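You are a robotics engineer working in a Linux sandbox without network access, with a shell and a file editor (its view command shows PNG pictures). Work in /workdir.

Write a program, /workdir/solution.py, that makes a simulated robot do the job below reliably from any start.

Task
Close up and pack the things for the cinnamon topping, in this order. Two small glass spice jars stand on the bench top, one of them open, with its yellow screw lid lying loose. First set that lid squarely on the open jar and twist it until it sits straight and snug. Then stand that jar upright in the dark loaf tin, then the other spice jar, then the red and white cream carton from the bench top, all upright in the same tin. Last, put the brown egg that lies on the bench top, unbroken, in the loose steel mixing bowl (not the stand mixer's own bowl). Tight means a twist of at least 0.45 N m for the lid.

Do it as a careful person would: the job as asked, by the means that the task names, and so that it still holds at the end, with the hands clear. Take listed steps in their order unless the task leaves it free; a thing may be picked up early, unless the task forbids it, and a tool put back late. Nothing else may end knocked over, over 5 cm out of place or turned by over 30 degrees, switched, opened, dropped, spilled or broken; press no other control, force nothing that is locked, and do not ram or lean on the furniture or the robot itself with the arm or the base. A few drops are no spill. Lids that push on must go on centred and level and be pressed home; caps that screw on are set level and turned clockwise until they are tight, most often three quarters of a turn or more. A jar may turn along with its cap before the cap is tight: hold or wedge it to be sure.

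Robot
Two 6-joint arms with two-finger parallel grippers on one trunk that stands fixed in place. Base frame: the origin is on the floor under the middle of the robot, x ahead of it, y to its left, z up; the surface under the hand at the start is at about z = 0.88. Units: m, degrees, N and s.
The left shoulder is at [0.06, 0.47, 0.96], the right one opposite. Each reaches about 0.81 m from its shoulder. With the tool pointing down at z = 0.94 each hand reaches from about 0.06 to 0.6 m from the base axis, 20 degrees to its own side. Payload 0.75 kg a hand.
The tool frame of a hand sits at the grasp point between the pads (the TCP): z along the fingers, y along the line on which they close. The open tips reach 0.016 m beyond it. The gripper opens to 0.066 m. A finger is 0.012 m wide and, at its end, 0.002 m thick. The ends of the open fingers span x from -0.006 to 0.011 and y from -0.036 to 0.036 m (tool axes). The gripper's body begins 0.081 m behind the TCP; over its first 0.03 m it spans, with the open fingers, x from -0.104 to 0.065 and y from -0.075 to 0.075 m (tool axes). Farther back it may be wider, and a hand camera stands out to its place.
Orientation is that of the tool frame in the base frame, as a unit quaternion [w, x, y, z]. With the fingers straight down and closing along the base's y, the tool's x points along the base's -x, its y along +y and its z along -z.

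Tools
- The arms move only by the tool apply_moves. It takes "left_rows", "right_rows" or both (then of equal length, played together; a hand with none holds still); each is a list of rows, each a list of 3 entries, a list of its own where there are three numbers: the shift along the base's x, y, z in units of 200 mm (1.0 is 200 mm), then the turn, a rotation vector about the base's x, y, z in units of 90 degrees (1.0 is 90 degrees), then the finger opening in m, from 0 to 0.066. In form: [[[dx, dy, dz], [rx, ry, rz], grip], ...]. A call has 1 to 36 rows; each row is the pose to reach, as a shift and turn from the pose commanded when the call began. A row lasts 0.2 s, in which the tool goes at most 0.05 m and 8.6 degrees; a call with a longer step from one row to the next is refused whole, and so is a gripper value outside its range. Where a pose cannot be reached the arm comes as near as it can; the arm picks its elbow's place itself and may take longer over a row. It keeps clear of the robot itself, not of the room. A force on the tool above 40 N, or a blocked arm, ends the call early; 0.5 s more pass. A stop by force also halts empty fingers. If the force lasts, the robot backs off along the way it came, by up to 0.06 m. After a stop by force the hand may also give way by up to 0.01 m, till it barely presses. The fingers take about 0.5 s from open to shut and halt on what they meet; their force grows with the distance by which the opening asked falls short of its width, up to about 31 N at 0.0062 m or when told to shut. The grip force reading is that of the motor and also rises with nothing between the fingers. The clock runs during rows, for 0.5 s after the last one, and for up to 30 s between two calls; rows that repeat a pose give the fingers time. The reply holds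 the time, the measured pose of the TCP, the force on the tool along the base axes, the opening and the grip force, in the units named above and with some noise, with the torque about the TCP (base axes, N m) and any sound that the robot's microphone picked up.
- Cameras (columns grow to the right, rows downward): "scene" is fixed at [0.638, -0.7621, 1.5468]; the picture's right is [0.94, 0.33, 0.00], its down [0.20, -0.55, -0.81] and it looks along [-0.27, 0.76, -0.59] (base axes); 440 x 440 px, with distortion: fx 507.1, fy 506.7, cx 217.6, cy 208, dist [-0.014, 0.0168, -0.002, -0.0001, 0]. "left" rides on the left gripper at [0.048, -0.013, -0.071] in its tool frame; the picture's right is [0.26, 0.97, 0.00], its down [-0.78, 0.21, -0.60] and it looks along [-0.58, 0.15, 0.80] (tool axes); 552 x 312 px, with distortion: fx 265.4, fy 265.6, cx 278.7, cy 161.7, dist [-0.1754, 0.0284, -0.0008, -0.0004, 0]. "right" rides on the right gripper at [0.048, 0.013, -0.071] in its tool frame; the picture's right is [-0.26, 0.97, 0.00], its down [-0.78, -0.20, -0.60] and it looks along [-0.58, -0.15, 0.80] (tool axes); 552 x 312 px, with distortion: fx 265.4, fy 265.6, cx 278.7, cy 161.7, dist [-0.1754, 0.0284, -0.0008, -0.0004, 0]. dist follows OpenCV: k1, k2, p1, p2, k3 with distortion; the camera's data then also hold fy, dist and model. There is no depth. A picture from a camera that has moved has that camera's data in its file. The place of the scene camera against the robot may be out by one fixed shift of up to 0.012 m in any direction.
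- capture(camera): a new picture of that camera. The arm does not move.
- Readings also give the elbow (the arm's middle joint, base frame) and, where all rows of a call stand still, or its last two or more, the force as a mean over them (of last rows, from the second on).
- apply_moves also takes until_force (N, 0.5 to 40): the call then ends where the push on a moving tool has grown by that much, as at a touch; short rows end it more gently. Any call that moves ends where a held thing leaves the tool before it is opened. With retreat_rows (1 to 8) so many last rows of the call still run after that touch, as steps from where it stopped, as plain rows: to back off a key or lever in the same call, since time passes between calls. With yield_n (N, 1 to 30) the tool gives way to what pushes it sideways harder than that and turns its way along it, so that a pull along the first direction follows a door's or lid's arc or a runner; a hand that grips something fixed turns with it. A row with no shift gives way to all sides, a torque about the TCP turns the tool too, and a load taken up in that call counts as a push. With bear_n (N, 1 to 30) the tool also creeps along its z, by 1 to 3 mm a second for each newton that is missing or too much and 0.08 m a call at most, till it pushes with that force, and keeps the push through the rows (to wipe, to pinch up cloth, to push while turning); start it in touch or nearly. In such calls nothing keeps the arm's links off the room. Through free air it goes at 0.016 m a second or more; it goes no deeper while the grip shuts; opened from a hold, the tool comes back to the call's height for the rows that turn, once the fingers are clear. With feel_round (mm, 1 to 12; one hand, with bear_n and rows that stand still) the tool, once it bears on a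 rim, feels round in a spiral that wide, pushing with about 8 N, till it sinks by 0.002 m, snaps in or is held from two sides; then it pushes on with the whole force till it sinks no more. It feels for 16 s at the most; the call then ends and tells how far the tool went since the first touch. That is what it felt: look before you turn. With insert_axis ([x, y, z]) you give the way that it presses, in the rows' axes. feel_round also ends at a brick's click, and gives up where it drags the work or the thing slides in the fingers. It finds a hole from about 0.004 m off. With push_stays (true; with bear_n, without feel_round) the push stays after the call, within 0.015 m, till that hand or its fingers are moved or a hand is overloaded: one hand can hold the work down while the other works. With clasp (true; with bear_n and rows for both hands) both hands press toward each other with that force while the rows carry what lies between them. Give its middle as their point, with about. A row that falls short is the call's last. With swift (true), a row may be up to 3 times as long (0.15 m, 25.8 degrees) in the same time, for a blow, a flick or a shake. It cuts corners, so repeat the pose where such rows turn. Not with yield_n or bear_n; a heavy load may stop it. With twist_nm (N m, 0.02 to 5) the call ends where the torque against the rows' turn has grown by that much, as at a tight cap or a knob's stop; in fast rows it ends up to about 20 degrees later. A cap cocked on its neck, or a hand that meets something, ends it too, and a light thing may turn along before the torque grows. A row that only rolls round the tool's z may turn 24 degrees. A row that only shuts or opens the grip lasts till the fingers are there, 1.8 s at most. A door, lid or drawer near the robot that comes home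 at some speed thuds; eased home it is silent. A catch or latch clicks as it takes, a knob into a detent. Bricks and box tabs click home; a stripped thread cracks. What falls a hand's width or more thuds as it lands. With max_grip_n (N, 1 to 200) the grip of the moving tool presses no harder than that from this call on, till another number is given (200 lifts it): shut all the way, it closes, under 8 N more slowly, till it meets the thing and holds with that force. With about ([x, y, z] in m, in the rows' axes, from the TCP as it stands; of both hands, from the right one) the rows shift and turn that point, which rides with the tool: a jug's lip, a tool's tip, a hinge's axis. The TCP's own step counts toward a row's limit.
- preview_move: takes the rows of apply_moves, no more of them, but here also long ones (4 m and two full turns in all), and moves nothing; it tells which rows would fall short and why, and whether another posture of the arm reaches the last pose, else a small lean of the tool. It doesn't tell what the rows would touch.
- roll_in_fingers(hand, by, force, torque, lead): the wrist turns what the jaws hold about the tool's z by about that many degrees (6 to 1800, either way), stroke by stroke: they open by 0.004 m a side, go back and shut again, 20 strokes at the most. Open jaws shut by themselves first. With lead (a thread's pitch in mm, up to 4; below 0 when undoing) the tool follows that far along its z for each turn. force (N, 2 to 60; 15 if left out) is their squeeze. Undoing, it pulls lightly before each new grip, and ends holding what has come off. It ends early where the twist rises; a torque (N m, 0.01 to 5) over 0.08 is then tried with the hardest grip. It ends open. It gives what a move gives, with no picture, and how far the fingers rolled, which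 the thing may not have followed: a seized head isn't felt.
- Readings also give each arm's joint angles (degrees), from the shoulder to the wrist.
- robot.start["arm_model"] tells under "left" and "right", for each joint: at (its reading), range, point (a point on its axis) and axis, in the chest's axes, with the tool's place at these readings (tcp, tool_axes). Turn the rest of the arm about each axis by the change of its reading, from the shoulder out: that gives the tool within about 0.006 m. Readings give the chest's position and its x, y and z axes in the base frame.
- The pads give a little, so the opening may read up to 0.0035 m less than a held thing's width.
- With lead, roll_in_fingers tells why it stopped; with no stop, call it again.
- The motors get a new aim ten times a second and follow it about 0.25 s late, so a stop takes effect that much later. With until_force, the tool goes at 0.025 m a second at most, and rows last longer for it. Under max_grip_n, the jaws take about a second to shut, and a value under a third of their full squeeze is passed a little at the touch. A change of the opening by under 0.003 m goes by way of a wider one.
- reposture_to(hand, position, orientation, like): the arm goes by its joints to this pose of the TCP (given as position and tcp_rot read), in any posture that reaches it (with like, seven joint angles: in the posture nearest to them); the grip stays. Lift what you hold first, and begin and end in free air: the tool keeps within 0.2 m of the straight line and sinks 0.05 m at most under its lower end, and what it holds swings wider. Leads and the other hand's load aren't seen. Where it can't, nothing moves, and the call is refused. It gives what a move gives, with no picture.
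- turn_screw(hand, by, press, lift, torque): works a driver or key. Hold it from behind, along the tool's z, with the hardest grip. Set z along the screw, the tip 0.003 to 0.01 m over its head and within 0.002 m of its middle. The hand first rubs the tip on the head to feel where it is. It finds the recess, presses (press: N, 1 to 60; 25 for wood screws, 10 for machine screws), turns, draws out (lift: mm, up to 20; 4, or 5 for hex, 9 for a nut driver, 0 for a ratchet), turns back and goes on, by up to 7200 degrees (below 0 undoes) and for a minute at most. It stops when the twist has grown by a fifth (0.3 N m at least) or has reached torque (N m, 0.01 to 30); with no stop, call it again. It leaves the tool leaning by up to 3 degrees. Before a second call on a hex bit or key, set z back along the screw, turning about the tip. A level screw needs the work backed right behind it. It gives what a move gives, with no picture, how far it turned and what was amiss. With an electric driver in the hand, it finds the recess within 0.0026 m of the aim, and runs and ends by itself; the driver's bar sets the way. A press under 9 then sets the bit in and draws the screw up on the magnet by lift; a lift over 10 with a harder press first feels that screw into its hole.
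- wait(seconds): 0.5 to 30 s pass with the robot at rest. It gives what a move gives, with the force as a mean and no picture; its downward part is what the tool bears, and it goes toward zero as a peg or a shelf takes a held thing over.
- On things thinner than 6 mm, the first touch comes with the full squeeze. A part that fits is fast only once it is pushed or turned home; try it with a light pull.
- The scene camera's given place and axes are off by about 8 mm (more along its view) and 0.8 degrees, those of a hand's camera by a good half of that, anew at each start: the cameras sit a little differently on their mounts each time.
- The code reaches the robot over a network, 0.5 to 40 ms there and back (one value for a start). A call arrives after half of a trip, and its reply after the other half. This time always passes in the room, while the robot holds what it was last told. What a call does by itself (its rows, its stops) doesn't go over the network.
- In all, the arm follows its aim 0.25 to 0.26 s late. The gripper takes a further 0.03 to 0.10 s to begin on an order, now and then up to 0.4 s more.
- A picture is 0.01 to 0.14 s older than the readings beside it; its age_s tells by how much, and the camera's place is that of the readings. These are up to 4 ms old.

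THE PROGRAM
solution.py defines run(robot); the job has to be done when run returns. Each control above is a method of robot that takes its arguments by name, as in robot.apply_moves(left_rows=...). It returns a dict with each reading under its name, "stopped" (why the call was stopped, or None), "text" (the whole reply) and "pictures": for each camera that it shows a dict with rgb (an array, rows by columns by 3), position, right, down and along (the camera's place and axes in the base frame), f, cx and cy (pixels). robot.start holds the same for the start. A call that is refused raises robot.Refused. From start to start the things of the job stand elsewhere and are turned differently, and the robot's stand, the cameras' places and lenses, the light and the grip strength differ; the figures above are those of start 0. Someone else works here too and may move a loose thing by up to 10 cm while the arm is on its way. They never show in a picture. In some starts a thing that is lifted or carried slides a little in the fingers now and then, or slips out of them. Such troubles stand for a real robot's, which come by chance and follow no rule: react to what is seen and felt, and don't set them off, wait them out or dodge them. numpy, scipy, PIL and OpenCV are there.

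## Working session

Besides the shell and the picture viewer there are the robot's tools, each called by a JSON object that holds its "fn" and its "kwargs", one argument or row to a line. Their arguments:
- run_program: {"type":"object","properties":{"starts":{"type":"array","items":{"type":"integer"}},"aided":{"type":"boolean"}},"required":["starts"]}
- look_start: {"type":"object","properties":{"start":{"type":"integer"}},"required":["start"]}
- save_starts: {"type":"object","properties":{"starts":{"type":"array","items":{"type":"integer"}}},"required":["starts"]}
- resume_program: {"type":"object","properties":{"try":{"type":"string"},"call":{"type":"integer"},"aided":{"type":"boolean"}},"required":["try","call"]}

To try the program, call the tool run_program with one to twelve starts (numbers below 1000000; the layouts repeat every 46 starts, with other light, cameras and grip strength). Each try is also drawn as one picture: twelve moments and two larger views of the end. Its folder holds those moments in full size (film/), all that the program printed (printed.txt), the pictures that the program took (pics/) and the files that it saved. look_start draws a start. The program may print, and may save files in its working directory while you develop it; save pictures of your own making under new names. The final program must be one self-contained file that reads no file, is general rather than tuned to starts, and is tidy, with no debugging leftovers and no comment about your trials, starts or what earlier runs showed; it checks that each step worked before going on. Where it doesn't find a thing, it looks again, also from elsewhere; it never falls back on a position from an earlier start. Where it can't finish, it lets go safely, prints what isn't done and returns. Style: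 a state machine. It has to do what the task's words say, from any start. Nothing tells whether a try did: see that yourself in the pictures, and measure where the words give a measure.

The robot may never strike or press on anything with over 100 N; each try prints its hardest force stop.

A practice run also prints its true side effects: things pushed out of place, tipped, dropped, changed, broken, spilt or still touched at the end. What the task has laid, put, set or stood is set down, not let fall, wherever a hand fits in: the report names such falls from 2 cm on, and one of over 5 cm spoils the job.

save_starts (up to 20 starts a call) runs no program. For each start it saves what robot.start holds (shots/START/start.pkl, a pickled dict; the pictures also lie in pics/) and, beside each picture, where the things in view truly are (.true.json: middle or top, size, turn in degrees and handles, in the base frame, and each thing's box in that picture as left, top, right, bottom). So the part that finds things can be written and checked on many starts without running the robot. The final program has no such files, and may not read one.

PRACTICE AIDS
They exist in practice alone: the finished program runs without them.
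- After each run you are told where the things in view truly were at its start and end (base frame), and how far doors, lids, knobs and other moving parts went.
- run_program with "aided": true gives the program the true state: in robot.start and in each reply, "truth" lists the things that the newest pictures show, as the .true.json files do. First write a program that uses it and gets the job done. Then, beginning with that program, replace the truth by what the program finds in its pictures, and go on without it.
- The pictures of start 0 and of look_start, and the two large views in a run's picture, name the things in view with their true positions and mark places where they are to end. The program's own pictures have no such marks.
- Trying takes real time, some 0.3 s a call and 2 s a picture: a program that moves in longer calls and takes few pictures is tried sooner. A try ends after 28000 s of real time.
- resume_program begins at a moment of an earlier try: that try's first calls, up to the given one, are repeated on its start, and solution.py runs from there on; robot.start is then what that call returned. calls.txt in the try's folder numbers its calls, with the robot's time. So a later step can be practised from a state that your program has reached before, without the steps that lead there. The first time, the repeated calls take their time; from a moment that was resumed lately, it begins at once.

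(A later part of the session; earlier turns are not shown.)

```bash
cd /workdir && cat src/p4_vision.py src/p5_hand.py
```

```text
# ---------------------------------------------------------------------------------------------
# Fitting a shape to the edges in pictures
# ---------------------------------------------------------------------------------------------

def sample(image, pixels):
    pixels = pixels.astype(np.float32)
    return cv2.remap(image, pixels[..., 0], pixels[..., 1], cv2.INTER_LINEAR, borderMode=cv2.BORDER_REPLICATE)


def contour(view, thing, blocked):
    """For each part, points of its outline that the view shows: (part, points, pixels, inward normals)."""
    eye, found = (view.position - thing.pose[:3, 3]) @ thing.pose[:3, :3], []
    for part in sorted(thing.shape.parts, key=lambda part: norm(part.points.mean(0) - eye)):
        local = (apply(thing.pose, part.points) - view.position) @ view.pose[:3, :3]
        if local[:, 2].min() < 0.01:
            continue
        flat = (local[:, :2] / local[:, 2:]).astype(np.float32)
        order = cv2.convexHull(flat, returnPoints=False)[:, 0]
        order = np.r_[order, order[0]]
        run = np.r_[0.0, np.cumsum(norm(np.diff(flat[order], axis=0)))]
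        marks = np.linspace(0.0, run[-1], int(np.clip(run[-1] * view.lens[0, 0] / 4, 12, 72)), endpoint=False)
        own = np.stack([np.stack([np.interp((marks + shift) % run[-1], run, axis) for axis in part.points[order].T], 1)
                        for shift in (-0.004, 0.0, 0.004)])
        points = apply(thing.pose, own)
        before, pixels, after = view.project(points)
        normals = unit(after - before) @ np.array([[0.0, 1.0], [-1.0, 0.0]])
        shown = (own[1, :, 2] > part.heights[0]) & (own[1, :, 2] < part.heights[1]) & view.shows(pixels, blocked)
        if shown.sum() >= 4:
            found.append((part, points[1, shown], pixels[shown], normals[shown]))
        if not thing.shape.hollow:
            blocked = blocked | view.outline(points[1], 2)
    return found


def edge_profiles(view, colour, pixels, normals, offsets):
    """How clearly an edge crosses each normal at each of the evenly spaced offsets, from 0 to 1."""
    lines = pixels[:, None] + offsets[:, None] * normals[:, None]
    aside = 1.2 * normals[:, None, ::-1] * [1, -1]
    one, other = sample(view.channels, lines + aside), sample(view.channels, lines - aside)
    level = (one[..., 0] + other[..., 0]) / 2 + 25
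    across = norm(np.gradient(one + other, offsets, axis=1)) / 2
    strength = across ** 2 / (across ** 2 + 3 * (norm(one - other) / 2.4) ** 2 + (0.035 * level) ** 2)
    peaks = (across >= np.roll(across, 1, 1)) & (across > np.roll(across, -1, 1))
    peaks[:, [0, -1]] = False
    if colour:
        inside, outside = (sample(view.colours[colour], lines + side * normals[:, None]) for side in (2.5, -2.5))
        strength *= (0.35 + 0.65 * inside) * (1 - 0.8 * outside)
    return (strength * peaks).astype(np.float32)


def twisted(pose, centre, twist):
    rotation = turn(twist[3:])
    return make_pose(centre + twist[:3] + rotation @ (pose[:3, 3] - centre), rotation @ pose[:3, :3])


def edge_tables(thing, views, masks, moves):
    """For every outline point: its view, how many table cells it shifts with each move, and its table
    of edges near that point, each edge smeared as wide as the search is coarse."""
    rows, cells = [], np.linspace(-1.0, 1.0, TABLE)
    for number, (view, blocked) in enumerate(zip(views, masks)):
        for part, points, pixels, normals in contour(view, thing, blocked):
            shifts = moves[:, None, :3] + np.cross(moves[:, None, 3:], points - thing.middle())
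            slopes = ((view.project(points + 0.01 * shifts) - pixels) * normals).sum(-1).T / 0.01
            blur = np.hypot(0.7, 0.0006 * view.lens[0, 0] / norm(thing.middle() - view.position))
            reach = np.abs(slopes).sum(1).max() + 4 * blur
            offsets = np.linspace(-reach, reach, 2 * int(max(reach / 0.7, TABLE // 4)) + 1)
            edges = edge_profiles(view, part.colour, pixels, normals, offsets)
            smear = np.exp(-0.5 * ((cells[:, None] * reach - offsets) / max(blur, reach / 14)) ** 2)
            table = np.cbrt(edges ** 3 @ (smear.T ** 3).astype(np.float32))
            rows.append((np.full(len(points), number), slopes * (TABLE // 2) / reach, np.minimum(table, 1.0)))
    return [np.concatenate(column) for column in zip(*rows)]


def fit(thing, views, moves, others=(), rounds=(1.0, 0.3, 0.08)):
    """The thing moved to where its outline lies best on edges, within the given twists either way.
    Its score is the share of the outline that has edges; it is low where little of it is in view."""
    views = sorted((view for view in views if view.may_show(thing)),
                   key=lambda view: norm(view.position - thing.middle()))[:8]
    masks = [view.hidden(thing, others) for view in views]
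    thing, random = Thing(thing.shape, thing.pose), np.random.default_rng(0)
    for scale in rounds:
        tables = edge_tables(thing, views, masks, moves * scale)
        if not tables:
            return Thing(thing.shape, thing.pose)
        _, slopes, table = tables
        best, starts = np.zeros(len(moves)), np.arange(len(table)) * TABLE + TABLE // 2 + 0.5
        for spread in (1.0, 0.35, 0.12):
            trials = np.clip(best + spread * random.uniform(-1, 1, (50 * len(moves) + 50, len(moves))), -1, 1)
            trials[0] = best
            sums = table.ravel()[(starts + trials @ slopes.T).astype(int)].sum(1)
            best = trials[np.argmax(sums - 0.5 * (trials ** 2).sum(1))]
        thing.pose = twisted(thing.pose, thing.middle(), best @ moves * scale)
        thing.score = sums.max() / (len(table) + 12)
    return thing


def bench_moves(shift, degrees=0.0, rise=0.0):
    """The twists by which a thing on the bench may be off."""
    moves = np.diag([shift, shift, rise, 0.0, 0.0, np.radians(degrees)])
    return moves[moves.any(1)]


# ---------------------------------------------------------------------------------------------
# Finding things: the pictures are laid over each other as plans of the bench
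# ---------------------------------------------------------------------------------------------

class Plan:
    """A grid over a part of the bench, with rows along x and columns along y."""

    CELL = 0.003

    def __init__(self, views, bench, centre=(0.52, 0.0), half=(0.36, 0.62)):
        self.views, self.bench = views, bench
        spans = [np.arange(middle - reach, middle + reach, self.CELL) for middle, reach in zip(centre, half)]
        self.cells = np.stack(np.meshgrid(*spans, [bench], indexing="ij"), -1)[:, :, 0].astype(np.float32)

    def mean(self, height, measure):
        """The mean over the views of a measure, taken from the view and the pixels of the cells."""
        total, count = np.zeros(self.cells.shape[:2], np.float32), 0.5
        for view in self.views:
            pixels = view.project(self.cells + height * UP)
            weight = view.shows(pixels, view.fingers) / (1 + (norm(self.cells - view.position) / 0.5) ** 4)
            total, count = total + weight * measure(view, pixels), count + weight
        return total / count

    def spots(self, colour, height, radius):
        """How much more of the colour lies within the radius than round it."""
        def contrast(view, pixels):
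            share = sample(view.colours[colour], pixels)
            inner, outer = (cv2.GaussianBlur(share, (0, 0), size * radius / self.CELL) for size in (0.5, 1.3))
            return inner - outer
        return self.mean(height, contrast)

    def edges(self, height):
        """Edges as complex numbers with twice the angle of their normals."""
        def edge(view, pixels):
            level = np.log(sample(view.channels[..., 0], pixels) + 25)
            slope = cv2.Sobel(level, cv2.CV_32F, 0, 1) + 1j * cv2.Sobel(level, cv2.CV_32F, 1, 0)
            return slope ** 2 / (np.abs(slope) ** 2 + 0.5)
        return self.mean(height, edge)

    def rim_match(self, edges, rim):
        """How well the edges run along a closed line of points, laid about each cell."""
        ends = np.roll(rim, 1, 0)
        half = int(norm(rim[:, :2]).max() / self.CELL) + 3
        pattern = np.zeros((2 * half + 1, 2 * half + 1, 2), np.float32)
        for one, other in zip(rim[:, :2], ends[:, :2]):
            angle = 2 * np.arctan2(*(other - one)[::-1]) + np.pi
            line = [tuple(np.round(point[::-1] / self.CELL + half).astype(int).tolist()) for point in (one, other)]
            cv2.line(pattern, *line, (np.cos(angle), np.sin(angle)), 2)
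        pattern /= norm(pattern).sum()
        return sum(cv2.filter2D(part.astype(np.float32), -1, pattern[..., k], borderType=cv2.BORDER_CONSTANT)
                   for k, part in enumerate((edges.real, edges.imag)))

    def peaks(self, votes, count):
        highest = np.argwhere((votes > 0.02) & (votes >= cv2.dilate(votes, np.ones((11, 11)))))
        return sorted(map(tuple, highest), key=lambda cell: -votes[cell])[:count]

    def guesses(self, shape, rest, count):
        """Likely poses of a shape that rests in the given way, in groups that differ only by their turn."""
        if shape.hollow:
            rim = (shape.parts[0].points + shape.parts[1].points) / 2
            edges, turns = self.edges(rim[0, 2]), [yawed(yaw) for yaw in range(0, shape.symmetry + 1, 4)]
            votes = np.array([self.rim_match(edges, rim @ axes.T) for axes in turns])
            return [[make_pose(self.cells[cell], turns[votes[:, cell[0], cell[1]].argmax()])]
                    for cell in self.peaks(votes.max(0), count)]
        colour, height, radius = shape.mark
        mark = apply(rest, height * UP)
        period = shape.symmetry if abs(rest[2, 2]) > 0.9 else 360
        turns = [yawed(yaw) for yaw in range(0, max(period, 1), 30)]
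        return [[make_pose(self.cells[cell] - axes @ (mark * [1, 1, 0]), axes) @ rest for axes in turns]
                for cell in self.peaks(self.spots(colour, mark[2], radius), count)]

    def find(self, shape, others, rest=np.eye(4), rise=0.0, count=4):
        """The best fit of the shape that stands clear of the other things, or None."""
        fits = []
        for group in self.guesses(shape, rest, count):
            degrees = 18.0 if len(group) > 1 else 6.0 if shape.symmetry else 0.0
            rough = fit(Thing(shape, group[0]), self.views, bench_moves(0.016), others, (1.0,))
            starts = [Thing(shape, shifted(pose, rough.pose[:3, 3] - group[0][:3, 3])) for pose in group]
            thing = max((fit(start, self.views, bench_moves(0.01, degrees), others, (1.0, 0.4)) for start in starts),
                        key=lambda thing: thing.score)
            thing = fit(thing, self.views, bench_moves(0.006, degrees / 2, rise), others)
            if not any(other.distance(thing.middle()) < 0.008 for other in others if not other.shape.hollow):
                fits.append(thing)
        return max(fits, key=lambda thing: thing.score, default=None)

    def front_edge(self):
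        """The x of the bench's front edge: the first long line across the plan."""
        lines = np.clip(self.edges(-0.002).real, 0.0, None).mean(1)
        places = self.cells[:, 0, 0]
        return places[np.argmax(lines * (places > 0.21) * (places < 0.45))] - 0.01


# ---------------------------------------------------------------------------------------------
# Moving a hand
# ---------------------------------------------------------------------------------------------

# To raise an arm, the elbow goes a little with the shoulder: their friction, if opposed, reads as a large force.
RISE = np.array([0.0, -1.0, -0.05, 0.0, 0.0, 0.0])


class Setback(Exception):
    """A step did not work as planned."""


class Hand:
    """One arm. Its soft joints sag under their own weight and stick within a dead band of their
    command, so every command leads the wanted angles by just that much."""

    COMPLIANCE = np.radians([0.0, 3.3, 1.55, 0.0, 0.0, 0.0])
    FRICTION = np.radians([0.14, 0.42, 0.2, 0.1, 0.15, 0.12])

    def __init__(self, robot, name, readings):
        self.robot, self.name, self.readings = robot, name, readings
        self.arm = Arm(name, robot.start)
        self.grip, self.load, self.grasp, self.aloft = OPEN, None, None, False
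        self.aim = self.read_angles() - self.give(self.read_angles())[0]

    def read_angles(self):
        return np.radians(self.readings[self.name + "_joint angles"])[Arm.JOINTS]

    def angles(self):
        return self.arm.inverse(self.pose(), self.read_angles(), strict=False)

    def pose(self):
        return self.arm.correction(self.read_angles()) @ read_tool(self.readings, self.name)

    def width(self):
        return self.readings[self.name + "_width"]

    def free(self):
        """Whether the hand may be turned about at will."""
        return self.load in (None, "egg")

    def look(self):
        picture = self.robot.capture(camera=self.name)["pictures"][self.name]
        return View(picture, self.arm, self.read_angles(), self.width())

    def give(self, angles):
        """The sag and the dead band of each joint."""
        tool, axes, points = self.arm.chain(angles)
        weight_centre = 0.21 * points[2] + 0.36 * points[4] + 0.43 * apply(tool, [0.0, 0.0, -0.1])
        sag = self.COMPLIANCE * (axes * np.cross(UP, weight_centre - points)).sum(1)
        return sag, self.FRICTION + 0.52 * np.abs(sag)

    def play(self, aims, **options):
        """Command these joint angles one after another. Returns why the hand stopped, if it did."""
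        poses = [self.arm.forward(self.aim)]
        for aim in aims:
            poses += between(poses[-1], self.arm.forward(aim), 0.045, 8.0)
        for first in range(0, len(poses) - 1, 36):
            steps = [difference(pose, poses[first]) for pose in poses[first + 1:first + 37]]
            rows = [[list(shift / 0.2), list(rotation / (np.pi / 2)), self.grip] for shift, rotation in steps]
            self.readings.update(self.robot.apply_moves(**{self.name + "_rows": rows}, **options))
            if self.readings["stopped"]:
                self.aim = self.read_angles()
                return self.readings["stopped"]
        self.aim = aims[-1]
        return None

    def follow(self, path, free=True, **options):
        """Run along a path of true joint angles that begins at the present ones."""
        path = path - self.arm.errors[:6]
        sag, band = self.give(path[0])
        lead, aims = np.clip((self.aim - path[0] + sag) / band, -1, 1), []
        for before, angles in zip(path, path[1:]):
            sag, band = self.give(angles)
            lead = np.clip(lead + (angles - before) / np.radians(0.05), -1, 1)
            aims.append(angles - sag + band * lead)
        stop = self.play(aims + aims[-1:] * 2, **options)
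        if free and not stop:
            self.aim = self.aim + self.angles() - self.arm.errors[:6] - path[-1]
        return stop

    def relax(self):
        """Take the command back to where the arm stands, so that it pushes on nothing."""
        angles = self.angles() - self.arm.errors[:6]
        self.play([angles - self.give(angles)[0]])

    def joint_path(self, goals, step=0.03, step_degrees=6.0, start=None):
        """Joint angles along straight lines through the goals; None if the arm cannot follow them."""
        path = [self.angles() if start is None else start]
        pose = self.arm.forward(path[0])
        for goal in goals:
            for pose in between(pose, goal, step, step_degrees):
                angles = self.arm.inverse(pose, path[-1])
                if angles is None or np.abs(angles - path[-1])[3:].max() > 0.7:
                    return None
                path.append(angles)

    def move(self, *goals, step=0.03, step_degrees=6.0, **options):
        path = self.joint_path(goals, step, step_degrees)
        if path is None:
            raise Setback(f"the {self.name} arm cannot reach a pose")
        self.run(path, **options)

    def run(self, path, **options):
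        if self.follow(path, **options):
            raise Setback(f"the {self.name} arm was stopped: {self.readings['stopped']}")

    def dip(self, level, **options):
        """Bring the tool to a level by an arc about the shoulder, which works even at full stretch."""
        angles, arm = self.angles(), self.pose()[:3, 3] - self.arm.shoulder
        rise = level - self.pose()[2, 3]
        self.run(np.linspace(angles, angles + rise / norm(arm[:2]) * RISE, int(abs(rise) / 0.012) + 3), **options)

    def settle(self, goal, tolerance, tries=2):
        """Correct the pose until it is within the tolerance."""
        for _ in range(tries):
            shift, rotation = difference(goal, self.pose())
            if norm(shift) < tolerance and norm(rotation) < 10 * tolerance:
                break
            self.move(goal)

    def approach(self, goal, way, tolerance):
        """Go along a way to a pose, the last bit by itself, and settle there. Returns whether the way was free."""
        def still_to_go():
            return difference(goal, self.pose())[0] @ way

        if still_to_go() > 0.025:
            self.move(shifted(goal, -0.012 * way), step=0.012)
        for limit in (0.025, 0.008, 0.006, 0.006):
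            if still_to_go() > limit:
                return False
            self.settle(goal, tolerance, 1)
        return True

    def set_grip(self, opening, **options):
        self.grip = opening
        return self.play([self.aim] * 2, **options)
```

```bash
cd /workdir && cat src/p6_plan.py
```

```text
# ---------------------------------------------------------------------------------------------
# Room for the hand
# ---------------------------------------------------------------------------------------------

def finger_spheres(opening):
    """The fingers as rows of (x, y, z, radius) in the tool frame."""
    spheres = []
    for z in (0.013, 0.004, -0.006, -0.018, -0.032, -0.048, -0.068):
        radius, low, high = (np.interp(-z, [-0.016, 0.045, 0.085], values) for values in
                             ([0.002, 0.010, 0.016], [-0.006, -0.019, -0.030], [0.008, 0.026, 0.026]))
        spheres += [(x, side * (opening / 2 + radius), z, radius)
                    for x in (low + radius, high - radius) for side in (-1, 1)]
    return np.array(spheres)


BODY_SPHERES = np.array([(x, y, -0.095, 0.015) for x in (-0.011, 0.011) for y in np.linspace(-0.061, 0.061, 6)]
                        + [(x, y, -0.104, 0.015) for x in (-0.04, -0.066, -0.092) for y in (-0.012, 0.012)]
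                        + [(0.052, y, -0.075, 0.016) for y in (-0.012, 0.012)]
                        + [(0.04, 0.0, -0.105, 0.026), (-0.09, 0.0, -0.135, 0.032)]
                        + [(0.0, 0.0, z, 0.042) for z in (-0.135, -0.175, -0.215)])


def gripper_spheres(opening):
    return np.concatenate([finger_spheres(opening), BODY_SPHERES])


def carried(poses, spheres):
    """The centres of the spheres at each of the poses."""
    return spheres[:, :3] @ np.swapaxes(poses[..., :3, :3], -1, -2) + poses[..., None, :3, 3]


def arm_body(arm, angles):
    """The spheres of the open hand and of the forearm, in the base frame."""
    tool, _, points = arm.chain(angles)
    spheres = gripper_spheres(OPEN)
    return np.r_[np.c_[carried(tool, spheres), spheres[:, 3]], np.c_[np.linspace(points[2], points[4], 7), [0.04] * 7]]


def penalty(gap, wanted):
    return np.where(gap < 0.002, np.inf, 10 * ramp(gap, wanted, 0.0) ** 3)


def strain(arm, tools):
    """The cost of holding the tool at each of the poses, and the joint angles there. Near full stretch the
    joints' friction alone reads as a force that stops the arm."""
    angles, spare = arm.postures(tools)
    leeway, bend = np.degrees(arm.leeway(angles)), np.degrees(angles[..., 4])
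    cost = (3 * ramp(spare, 0.11, 0.005) ** 2 + 24 * ramp(spare, 0.028, 0.008) ** 2
            + 2 * ramp(leeway, 15, 0) ** 2 + 2 * ramp(bend, 28, 10) ** 2
            + 0.2 * (angles[..., 3] / 1.6) ** 2 + 0.2 * (angles[..., 5] / 1.6) ** 2)
    return np.where((spare > 0.008) & (leeway > 2) & (bend > 10), cost, np.inf), angles


class Room:
    """What is known of the bench and of the things on it."""

    LEDGE = 0.045

    def __init__(self):
        self.things, self.bench, self.edge = {}, BENCH, 0.25

    def others(self, *names):
        return [thing for name, thing in self.things.items() if name not in names]

    def supposing(self, name, pose):
        """The room as it would be with a thing at another pose."""
        room = copy.copy(self)
        room.things = {**self.things, name: Thing(self.things[name].shape, pose)}
        return room

    def within(self, name):
        """The names of a thing and of what is in it."""
        vessel = self.things[name]
        return [name] + [other for other, thing in self.things.items() if other != name and vessel.holds(thing)]

    def seat(self):
        """The pose of a lid that sits loose on the open jar."""
        return self.things["open jar"].pose @ make_pose(SEAT * UP)

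    def lid_on_jar(self):
        return norm(difference(self.seat(), self.things["lid"].pose)[0]) < 0.02

    def resting(self, name):
        """A thing at the height at which it rests on the bench, in a vessel or on the jar."""
        thing = self.things[name]
        level = FLOOR * any(other.holds(thing) for other in self.others(name))
        if name == "lid" and self.lid_on_jar():
            level = SEAT
        return Thing(thing.shape, shifted(thing.pose, (self.bench + level - thing.foot()) * UP), thing.score)

    def above_bench(self, points):
        """How far points are from the bench, and from the robot's ledge that lies before and below it."""
        height = points[..., 2] - self.bench
        beside = np.hypot(np.maximum(self.edge - points[..., 0], 0.0), np.maximum(height, 0.0))
        return np.minimum(np.where(beside > 0, beside, height), height + self.LEDGE)

    def gaps(self, poses, spheres, skip=(), bench=True):
        """For each obstacle, how near the spheres come to it at each of the poses."""
        centres = carried(poses, spheres)
        distances = [thing.distance(centres) for thing in self.others(*skip)]
        distances.append(self.above_bench(centres) if bench else np.ones(centres.shape[:-1]))
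        return np.array([(distance - spheres[:, 3]).min(-1) for distance in distances])

    def crowding(self, pose_sets, spheres, skip=(), bench=True, wanted=0.02):
        """The cost of nearness to obstacles, for each series of poses that runs through the sets."""
        return penalty(np.min([self.gaps(poses, spheres, skip, bench) for poses in pose_sets], 0), wanted).sum(0)

    def exposure(self, tools):
        """The cost of taking the hand's body low over the bench, or far back, where other gear stands."""
        centres = carried(tools, BODY_SPHERES)
        low = (centres[..., 2] - BODY_SPHERES[:, 3]).min(-1) - self.bench
        back = (centres[..., 0] + BODY_SPHERES[:, 3]).max(-1) - np.maximum(self.edge + 0.26, tools[..., 0, 3] + 0.04)
        return 2 * ramp(low, 0.05, 0.02) + 3 * ramp(back, 0.0, 0.08)


# ---------------------------------------------------------------------------------------------
# Planning grasps and ways
# ---------------------------------------------------------------------------------------------

class Grip:
    """The ways to hold a thing, each a tool pose in its frame with a cost, and the fingers' settings."""

    def __init__(self, options, width, widths, force=200.0, stand_off=0.075):
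        self.poses, self.costs = (np.array(column) for column in zip(*options))
        self.width, self.widths, self.force, self.stand_off = width, widths, force, stand_off
        self.before, self.after = min(width + 0.022, OPEN), min(width + 0.014, OPEN)

    def fits(self, width):
        return self.widths[0] <= width <= self.widths[1]


def side_grasps(heights, headings, leans):
    return [(make_pose(height * UP, tool_axes(heading, lean, roll)), 25 * (height - heights[0]) + (lean / 50) ** 2)
            for height in heights for heading in headings for lean in leans for roll in (0, 180)
            if lean or not roll]


def lying_jar_grasps():
    """From above, also off the jar's middle, so that a finger rolls it away from what it lies against."""
    return [(make_pose([-0.003, side, height], tool_axes(0, lean, roll)), 4 + 80 * abs(height - 0.05) + 400 * abs(side))
            for height in (0.025, 0.04, 0.055, 0.07, 0.09) for side in (-0.015, -0.008, 0.0, 0.008, 0.015)
            for lean in (75, 90, 105) for roll in (0, 180)]


def lid_grasps():
    return [(backed(make_pose(0.013 * UP, tool_axes(heading, lean)), 0.009), 0.8 * lean)
            for heading in AROUND for lean in (0, 20, 35)]


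def egg_grasps():
    return [(make_pose([-0.003, 0.0, 0.0255 - 0.00005 * lean], tool_axes(side + skew, lean, roll)),
             (skew / 22) ** 2 + (lean / 25) ** 2)
            for side in (0, 180) for skew in range(-60, 61, 10) for lean in (0, 12, 24, 36, 48) for roll in (0, 180)]


def rim_grasps():
    return [(make_pose(0.089 * toward(place) + 0.088 * UP,
                       tool_axes(place + 180, slope, roll) @ turn([0.0, np.radians(lean), 0.0])),
             ((slope - 14) / 10) ** 2 + (lean / 35) ** 2)
            for place in AROUND for slope in (14, 20, 26) for roll in (-90, 90) for lean in range(-45, 46, 15)]


AROUND, LEANS = range(0, 360, 15), range(0, 91, 15)
FLOOR, SEAT = 0.004, 0.089
HOLD_HEIGHT, HOLD_BACK, LID_HOLD = 0.042, 0.06, 0.017
TIN_SLOTS = {"open jar": -0.072, "other jar": -0.006, "carton": 0.066}
JAR_GRIP = Grip(side_grasps((0.055, 0.068), AROUND, LEANS[:5]) + lying_jar_grasps(), 0.041, (0.026, 0.046))
GRIPS = {OPEN_JAR: JAR_GRIP, LIDDED_JAR: JAR_GRIP, JAR: JAR_GRIP,
         LID: Grip(lid_grasps(), 0.0375, (0.03, 0.042), stand_off=0.06),
         CARTON: Grip(side_grasps((0.078, 0.092, 0.105), range(0, 360, 90), LEANS), 0.054, (0.046, 0.062),
                      stand_off=0.1),
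         EGG: Grip(egg_grasps(), 0.043, (0.032, 0.058), force=10.0, stand_off=0.07),
         BOWL: Grip(rim_grasps(), 0.008, (0.0, 0.02), force=12.0, stand_off=0.05)}


class Transfer:
    """A hand, its grasp in the thing's frame, the pose that the thing is to get, and the tool's way there."""

    def __init__(self, cost, hand, grasp, goal=None, way=None):
        self.cost, self.hand, self.grasp, self.goal, self.way = cost, hand, grasp, goal, way


def at_level(pose, level):
    return shifted(pose, (level - pose[2, 3]) * UP)


def pick_costs(room, hand, name):
    """The cost of each way for the hand to pick the thing."""
    thing = room.things[name]
    grip = GRIPS[thing.shape]
    tools = thing.pose @ grip.poses
    costs = grip.costs + strain(hand.arm, tools)[0] + 0.3 * strain(hand.arm, backed(tools, grip.stand_off))[0]
    costs[tools[:, 2, 2] > -0.45] = np.inf
    near = np.isfinite(costs)
    way_in = [backed(tools[near], share * grip.stand_off) for share in (0.0, 0.3, 0.6, 1.0)]
    own_gap = (thing.distance(carried(way_in[0], BODY_SPHERES)) - BODY_SPHERES[:, 3]).min(-1)
    costs[near] += (room.crowding(way_in, gripper_spheres(grip.before), [name]) + penalty(own_gap, 0.02)
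                    + room.exposure(way_in[0]))
    return costs


def place_costs(room, hand, name, tools, headroom):
    """The cost of letting go at each of the poses, many of which may be alike, and the joint angles there."""
    _, first, inverse = np.unique(np.round(tools, 4).reshape(len(tools), 16) + 0.0, True, True, axis=0)
    tools = tools[first]
    costs, angles = strain(hand.arm, tools)
    costs += 0.5 * strain(hand.arm, shifted(tools, headroom * UP))[0]
    near = np.isfinite(costs)
    way_out = [shifted(tools[near], rise * UP) for rise in (0.0, 0.025)]
    spheres = gripper_spheres(GRIPS[room.things[name].shape].after)
    skip = [name, "open jar"] if name == "lid" else [name]
    costs[near] += room.crowding(way_out, spheres, skip) + room.exposure(way_out[0])
    return costs[inverse.ravel()], angles[inverse.ravel()]


def loaded_spheres(shape, grasp):
    """The gripper and the thing that it holds."""
    load = np.c_[apply(np.linalg.inv(grasp), shape.skin[:, :3]), shape.skin[:, 3]]
    return np.concatenate([gripper_spheres(GRIPS[shape].width), load])


def carrying_way(room, hand, name, grasp, start, end, angles):
    """The lowest way, straight or round a corner, from over the start to over the end; None if there is none."""
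    shape = room.things[name].shape
    spheres = loaded_spheres(shape, grasp)
    middle = make_pose(end[:3, 3], turn(difference(end, start)[1] / 2) @ start[:3, :3])
    corners = [[], [shifted(middle, [start[0, 3] - end[0, 3], 0, 0])], [shifted(middle, [0, start[1, 3] - end[1, 3], 0])]]
    for rise in (0.0,) if shape.hollow else (0.016, 0.034, 0.06, 0.086, 0.1, 0.12, 0.155, 0.19):
        level = max(start[2, 3], end[2, 3] + rise, start[2, 3] + rise - (room.things[name].foot() - room.bench))
        for corner in corners:
            way = [at_level(pose, level) for pose in (start, *corner, end)]
            across = np.array([pose for leg in zip(way, way[1:]) for pose in between(*leg, 0.015, 8.0)])
            if room.gaps(across, spheres, room.within(name), not shape.hollow).min() > 0.011:
                return way if hand.joint_path([*way, end], start=angles) is not None else None
    return None


def plan_transfer(room, hands, name, goals, goal_costs, grasp=None):
    """The cheapest way to get the thing to one of the goals, by any grasp or by the one it is held in."""
    thing, plans = room.things[name], []
    headroom = 0.086 if room.things["tin"].holds(Thing(thing.shape, goals[0])) else 0.02
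    for hand in hands:
        grasps = GRIPS[thing.shape].poses if grasp is None else grasp[None]
        picks = pick_costs(room, hand, name) if grasp is None else np.zeros(1)
        used, aimed = np.nonzero(np.isfinite(picks[:, None] + goal_costs))
        if not len(used):
            continue
        starts, ends = thing.pose @ grasps[used], goals[aimed] @ grasps[used]
        before, (places, after) = hand.arm.postures(starts)[0], place_costs(room, hand, name, ends, headroom)
        costs = (picks[used] + goal_costs[aimed] + places + 0.4 * (after - before)[:, 5] ** 2
                 + 8 * norm(ends[:, :3, 3] - starts[:, :3, 3]))
        tries = collections.Counter()
        for k in np.argsort(costs)[:np.isfinite(costs).sum()][:2000]:
            place = tuple(goals[aimed[k], :3, 3])
            if tries[place] < 8:
                way = carrying_way(room, hand, name, grasps[used[k]], starts[k], ends[k], before[k])
                tries[place] += 8 if way else 1
                if way:
                    cost = costs[k] + 40 * (way[-1][2, 3] - ends[k, 2, 3])
                    plans.append(Transfer(cost, hand, grasps[used[k]], goals[aimed[k]], way))
    return min(plans, key=lambda plan: plan.cost, default=None)


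def standing_goals(room, name, places, costs, yaw=0.0, count=4, skip=()):
    """Upright poses of the thing, turned in every way, at the cheapest of the places where it has room."""
    skin = room.things[name].shape.skin
    goals = make_pose(np.asarray(places)[:, None], np.array([yawed(yaw + step) for step in AROUND]))
    costs = np.asarray(costs)[:, None] + room.crowding([goals], skin[skin[:, 2] > 0.012], [name, *skip], False)
    best = np.argsort(costs.min(1))[:count]
    return goals[best].reshape(-1, 4, 4), costs[best].ravel()


def tin_goals(room, name):
    """Places in the tin. They are filled from the end that lies to the right and far from the robot."""
    tin = room.things["tin"].pose
    along = tin[:3, 0] * np.sign(tin[:3, 0] @ [-0.5, 1.0, 0.0])
    steps = np.arange(-0.078, 0.079, 0.006)
    costs = np.minimum(np.abs(steps - TIN_SLOTS[name]), 0.04) * 150
    return standing_goals(room, name, tin[:3, 3] + steps[:, None] * along + FLOOR * UP, costs, bearing(along))


def hold_options(room, holder, places):
    """For each place of the open jar, the cheapest level grasp from off the bench's edge, and its cost."""
    axes = np.array([tool_axes(heading, 90) for heading in range(-50, -9, 5)])
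    tools = make_pose(places[:, None] + HOLD_HEIGHT * UP, axes)
    way_in = [backed(tools, distance) for distance in (0.0, 0.03, HOLD_BACK)]
    costs = (strain(holder.arm, tools.reshape(-1, 4, 4))[0].reshape(len(places), -1)
             + room.crowding(way_in, gripper_spheres(OPEN), ["open jar", "lid"]))
    return tools[np.arange(len(places)), costs.argmin(1)], costs.min(1)


def capping_costs(room, holder, turner, places):
    """How well the jar can be held and its lid be turned at each of the places."""
    spare = turner.arm.postures(make_pose(places + 0.125 * UP, tool_axes(0, 0)))[1]
    return (hold_options(room, holder, places)[1] + np.where(spare > 0.01, 8 * ramp(spare, 0.1, 0.01) ** 2, np.inf)
            + 6 * ramp(places[:, 0] - room.edge, 0.04, 0.02))


def capping_goals(room, holder, turner):
    places = np.array([[room.edge + depth, y, room.bench] for depth in (0.036, 0.044) for y in np.arange(-0.3, 0.05, 0.015)])
    costs = capping_costs(room, holder, turner, places)
    if "lid" in room.things:
        costs += 6 * ramp(norm(places - room.things["lid"].pose[:3, 3]), 0.11, 0.05) ** 2
    return standing_goals(room, "open jar", places, costs, count=6)


def bench_goals(room, hands, name):
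    """Free places on the front of the bench, a step toward the side from which the thing is best handled. What
    cannot be stood there is laid down with its top toward a shoulder, since it can then be set upright."""
    thing = room.things[name]
    places = np.array([[room.edge + depth, y, room.bench]
                       for depth in (0.05, 0.08, 0.11) for y in np.arange(-0.39, 0.4, 0.03)])
    side = 0.2 if name in ("other jar", "carton") else -0.2
    away = 5 * norm(places - thing.middle() - [0.0, np.clip(side - thing.middle()[1], -0.05, 0.05), 0.0])
    goals, costs = standing_goals(room, name, places, away, count=6)
    for hand, rest in itertools.product(hands, [] if thing.upright() else thing.shape.rests()[1:]):
        ways = [hand.arm.shoulder - place for place in places]
        lying = np.array([make_pose(place, yawed(bearing(way))) @ rest for place, way in zip(places, ways)])
        extra = (25 + away + 50 * np.maximum(norm(ways) - 0.4, 0.0)
                 + room.crowding([lying], thing.shape.skin, [name], False, 0.06) + 10 * (places[:, 0] < room.edge + 0.06))
        best = np.argsort(extra)[:4]
        goals, costs = np.r_[goals, lying[best]], np.r_[costs, extra[best]]
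    return goals, costs


def bowl_goals(room, places, costs):
    """The bowl slid to those of the places where it has room."""
    bowl = room.things["bowl"]
    goals = make_pose(places, bowl.pose[:3, :3])
    return goals, costs + room.crowding([goals], bowl.shape.skin, room.within("bowl"), False)


def bowl_near_goals(room, hand):
    """Places for the bowl where the hand reaches its bottom, and beside which it can still pick the egg."""
    place = room.things["bowl"].pose[:3, 3]
    places = np.array([place + step * toward(bearing(hand.arm.shoulder - place) + side)
                       for step in np.arange(0.015, 0.18, 0.015) for side in (-40, -20, 0, 20, 40)])
    too_far = np.maximum(norm((places - hand.arm.shoulder)[:, :2]) - 0.625, 0.0)
    goals, costs = bowl_goals(room, places, 400 * too_far + 40 * norm(places - place))
    best = np.argsort(costs)[:20]
    return goals[best], costs[best] + [pick_costs(room.supposing("bowl", goal), hand, "egg").min() for goal in goals[best]]


def plan_egg_release(room, hand, egg_in_tool, bowl):
    """The cheapest tool pose at which the egg is at the bottom of the bowl, or nearly: (pose, drop, cost)."""
    heading = bearing(bowl.pose[:3, 3] - hand.arm.shoulder)
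    axes = np.array([tool_axes(heading + side, lean, roll) for side in (-15, 0, 15) for lean in range(0, 49, 3)
                     for roll in (-165, -150, -20, 0, 20, 150, 165)])
    spots = np.array([(nearer, drop) for nearer in (0.0, 0.008, 0.016) for drop in (0.0, 0.005, 0.01, 0.015, 0.03)])
    middles = bowl.pose[:3, 3] - spots[:, :1] * toward(heading) + (FLOOR + 0.0215 + spots[:, 1:]) * UP
    tools = make_pose(middles[:, None] - axes @ egg_in_tool, axes).reshape(-1, 4, 4)
    drops = np.repeat(spots[:, 1], len(axes))
    costs, angles = strain(hand.arm, tools)
    costs += 400 * drops + 0.15 * np.abs(angles[:, 5] - hand.angles()[5])
    near, spheres = np.isfinite(costs), gripper_spheres(GRIPS[EGG].after)
    costs[near] += penalty((bowl.distance(carried(tools[near], spheres)) - spheres[:, 3]).min(-1), 0.012)
    best = costs.argmin()
    return tools[best], drops[best], costs[best]


def viewpoints(room, hand, target):
    """Up to three poses, from different sides, at which the hand's camera has a target in plain view."""
    poses, heading = [], bearing(target - hand.arm.shoulder)
    for side in (-45, 0, 45):
        tools = np.array([make_pose(at_level(make_pose(target), room.bench + 0.33)[:3, 3]
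                                    - 0.3 * np.tan(np.radians(lean + 21)) * toward(heading + side),
                                    tool_axes(heading + side, lean)) @ make_pose(-hand.arm.mount[:3, 3])
                          for lean in (-10, 0, 10, 20, 30)])
        costs = strain(hand.arm, tools)[0] + np.arange(5) * 0.5 + np.where(tools[:, 0, 3] < 0.17, np.inf, 0.0)
        if np.isfinite(costs.min()):
            poses.append(tools[costs.argmin()])
    return poses


def lookout(hand, target):
    """A pose, out of the way on the hand's own side, at which its camera faces a target."""
    side = np.sign(hand.arm.shoulder[1])
    place = np.array([0.27, side * 0.38, 1.17])
    heading = bearing(target - [0.12, side * 0.42, 0.0])
    lean = np.degrees(np.arctan2((target - place) @ toward(heading) + 0.07, place[2] + 0.05 - target[2])) - 21
    return make_pose(place, tool_axes(heading, np.clip(lean, 0.0, 45.0)))


def plan_swing(room, hand, goal, spheres, other_hand, skip=()):
    """A path of joint angles to a pose: the arm rises from its shoulder, swings across and sinks again."""
    def lifted(angles, height):
        while angles[1] > hand.arm.limits[1, 0] + 0.05:
            if (carried(hand.arm.forward(angles), spheres)[:, 2] - spheres[:, 3]).min() > room.bench + height:
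                break
            angles = angles + 0.02 * RISE
        return angles

    def leg(one, other):
        return np.linspace(one, other, int(np.abs((other - one) * [2, 2, 2, 1, 1, 1]).max() / 0.12) + 2)

    start, (end, spare) = hand.angles(), hand.arm.postures(goal)
    if spare < Arm.SLACK or hand.arm.leeway(end) < 0:
        return None
    other_body = arm_body(other_hand.arm, other_hand.angles())
    for height in (0.15, 0.2, 0.25):
        across = leg(lifted(start, height), lifted(end, height))
        path = np.concatenate([leg(start, across[0]), across[1:], leg(across[-1], end)[1:]])
        gaps = room.gaps(np.array([hand.arm.forward(angles) for angles in across]), spheres, skip)
        bodies = np.array([arm_body(hand.arm, angles) for angles in path])
        apart = (norm(bodies[:, :, None, :3] - other_body[:, :3]) - bodies[:, :, 3:] - other_body[:, 3]).min((1, 2))
        if gaps.min() > 0.02 and gaps[-1].min() > 0.07 and apart.min() > min(0.02, apart[0] - 0.002):
            return path
    return None
```

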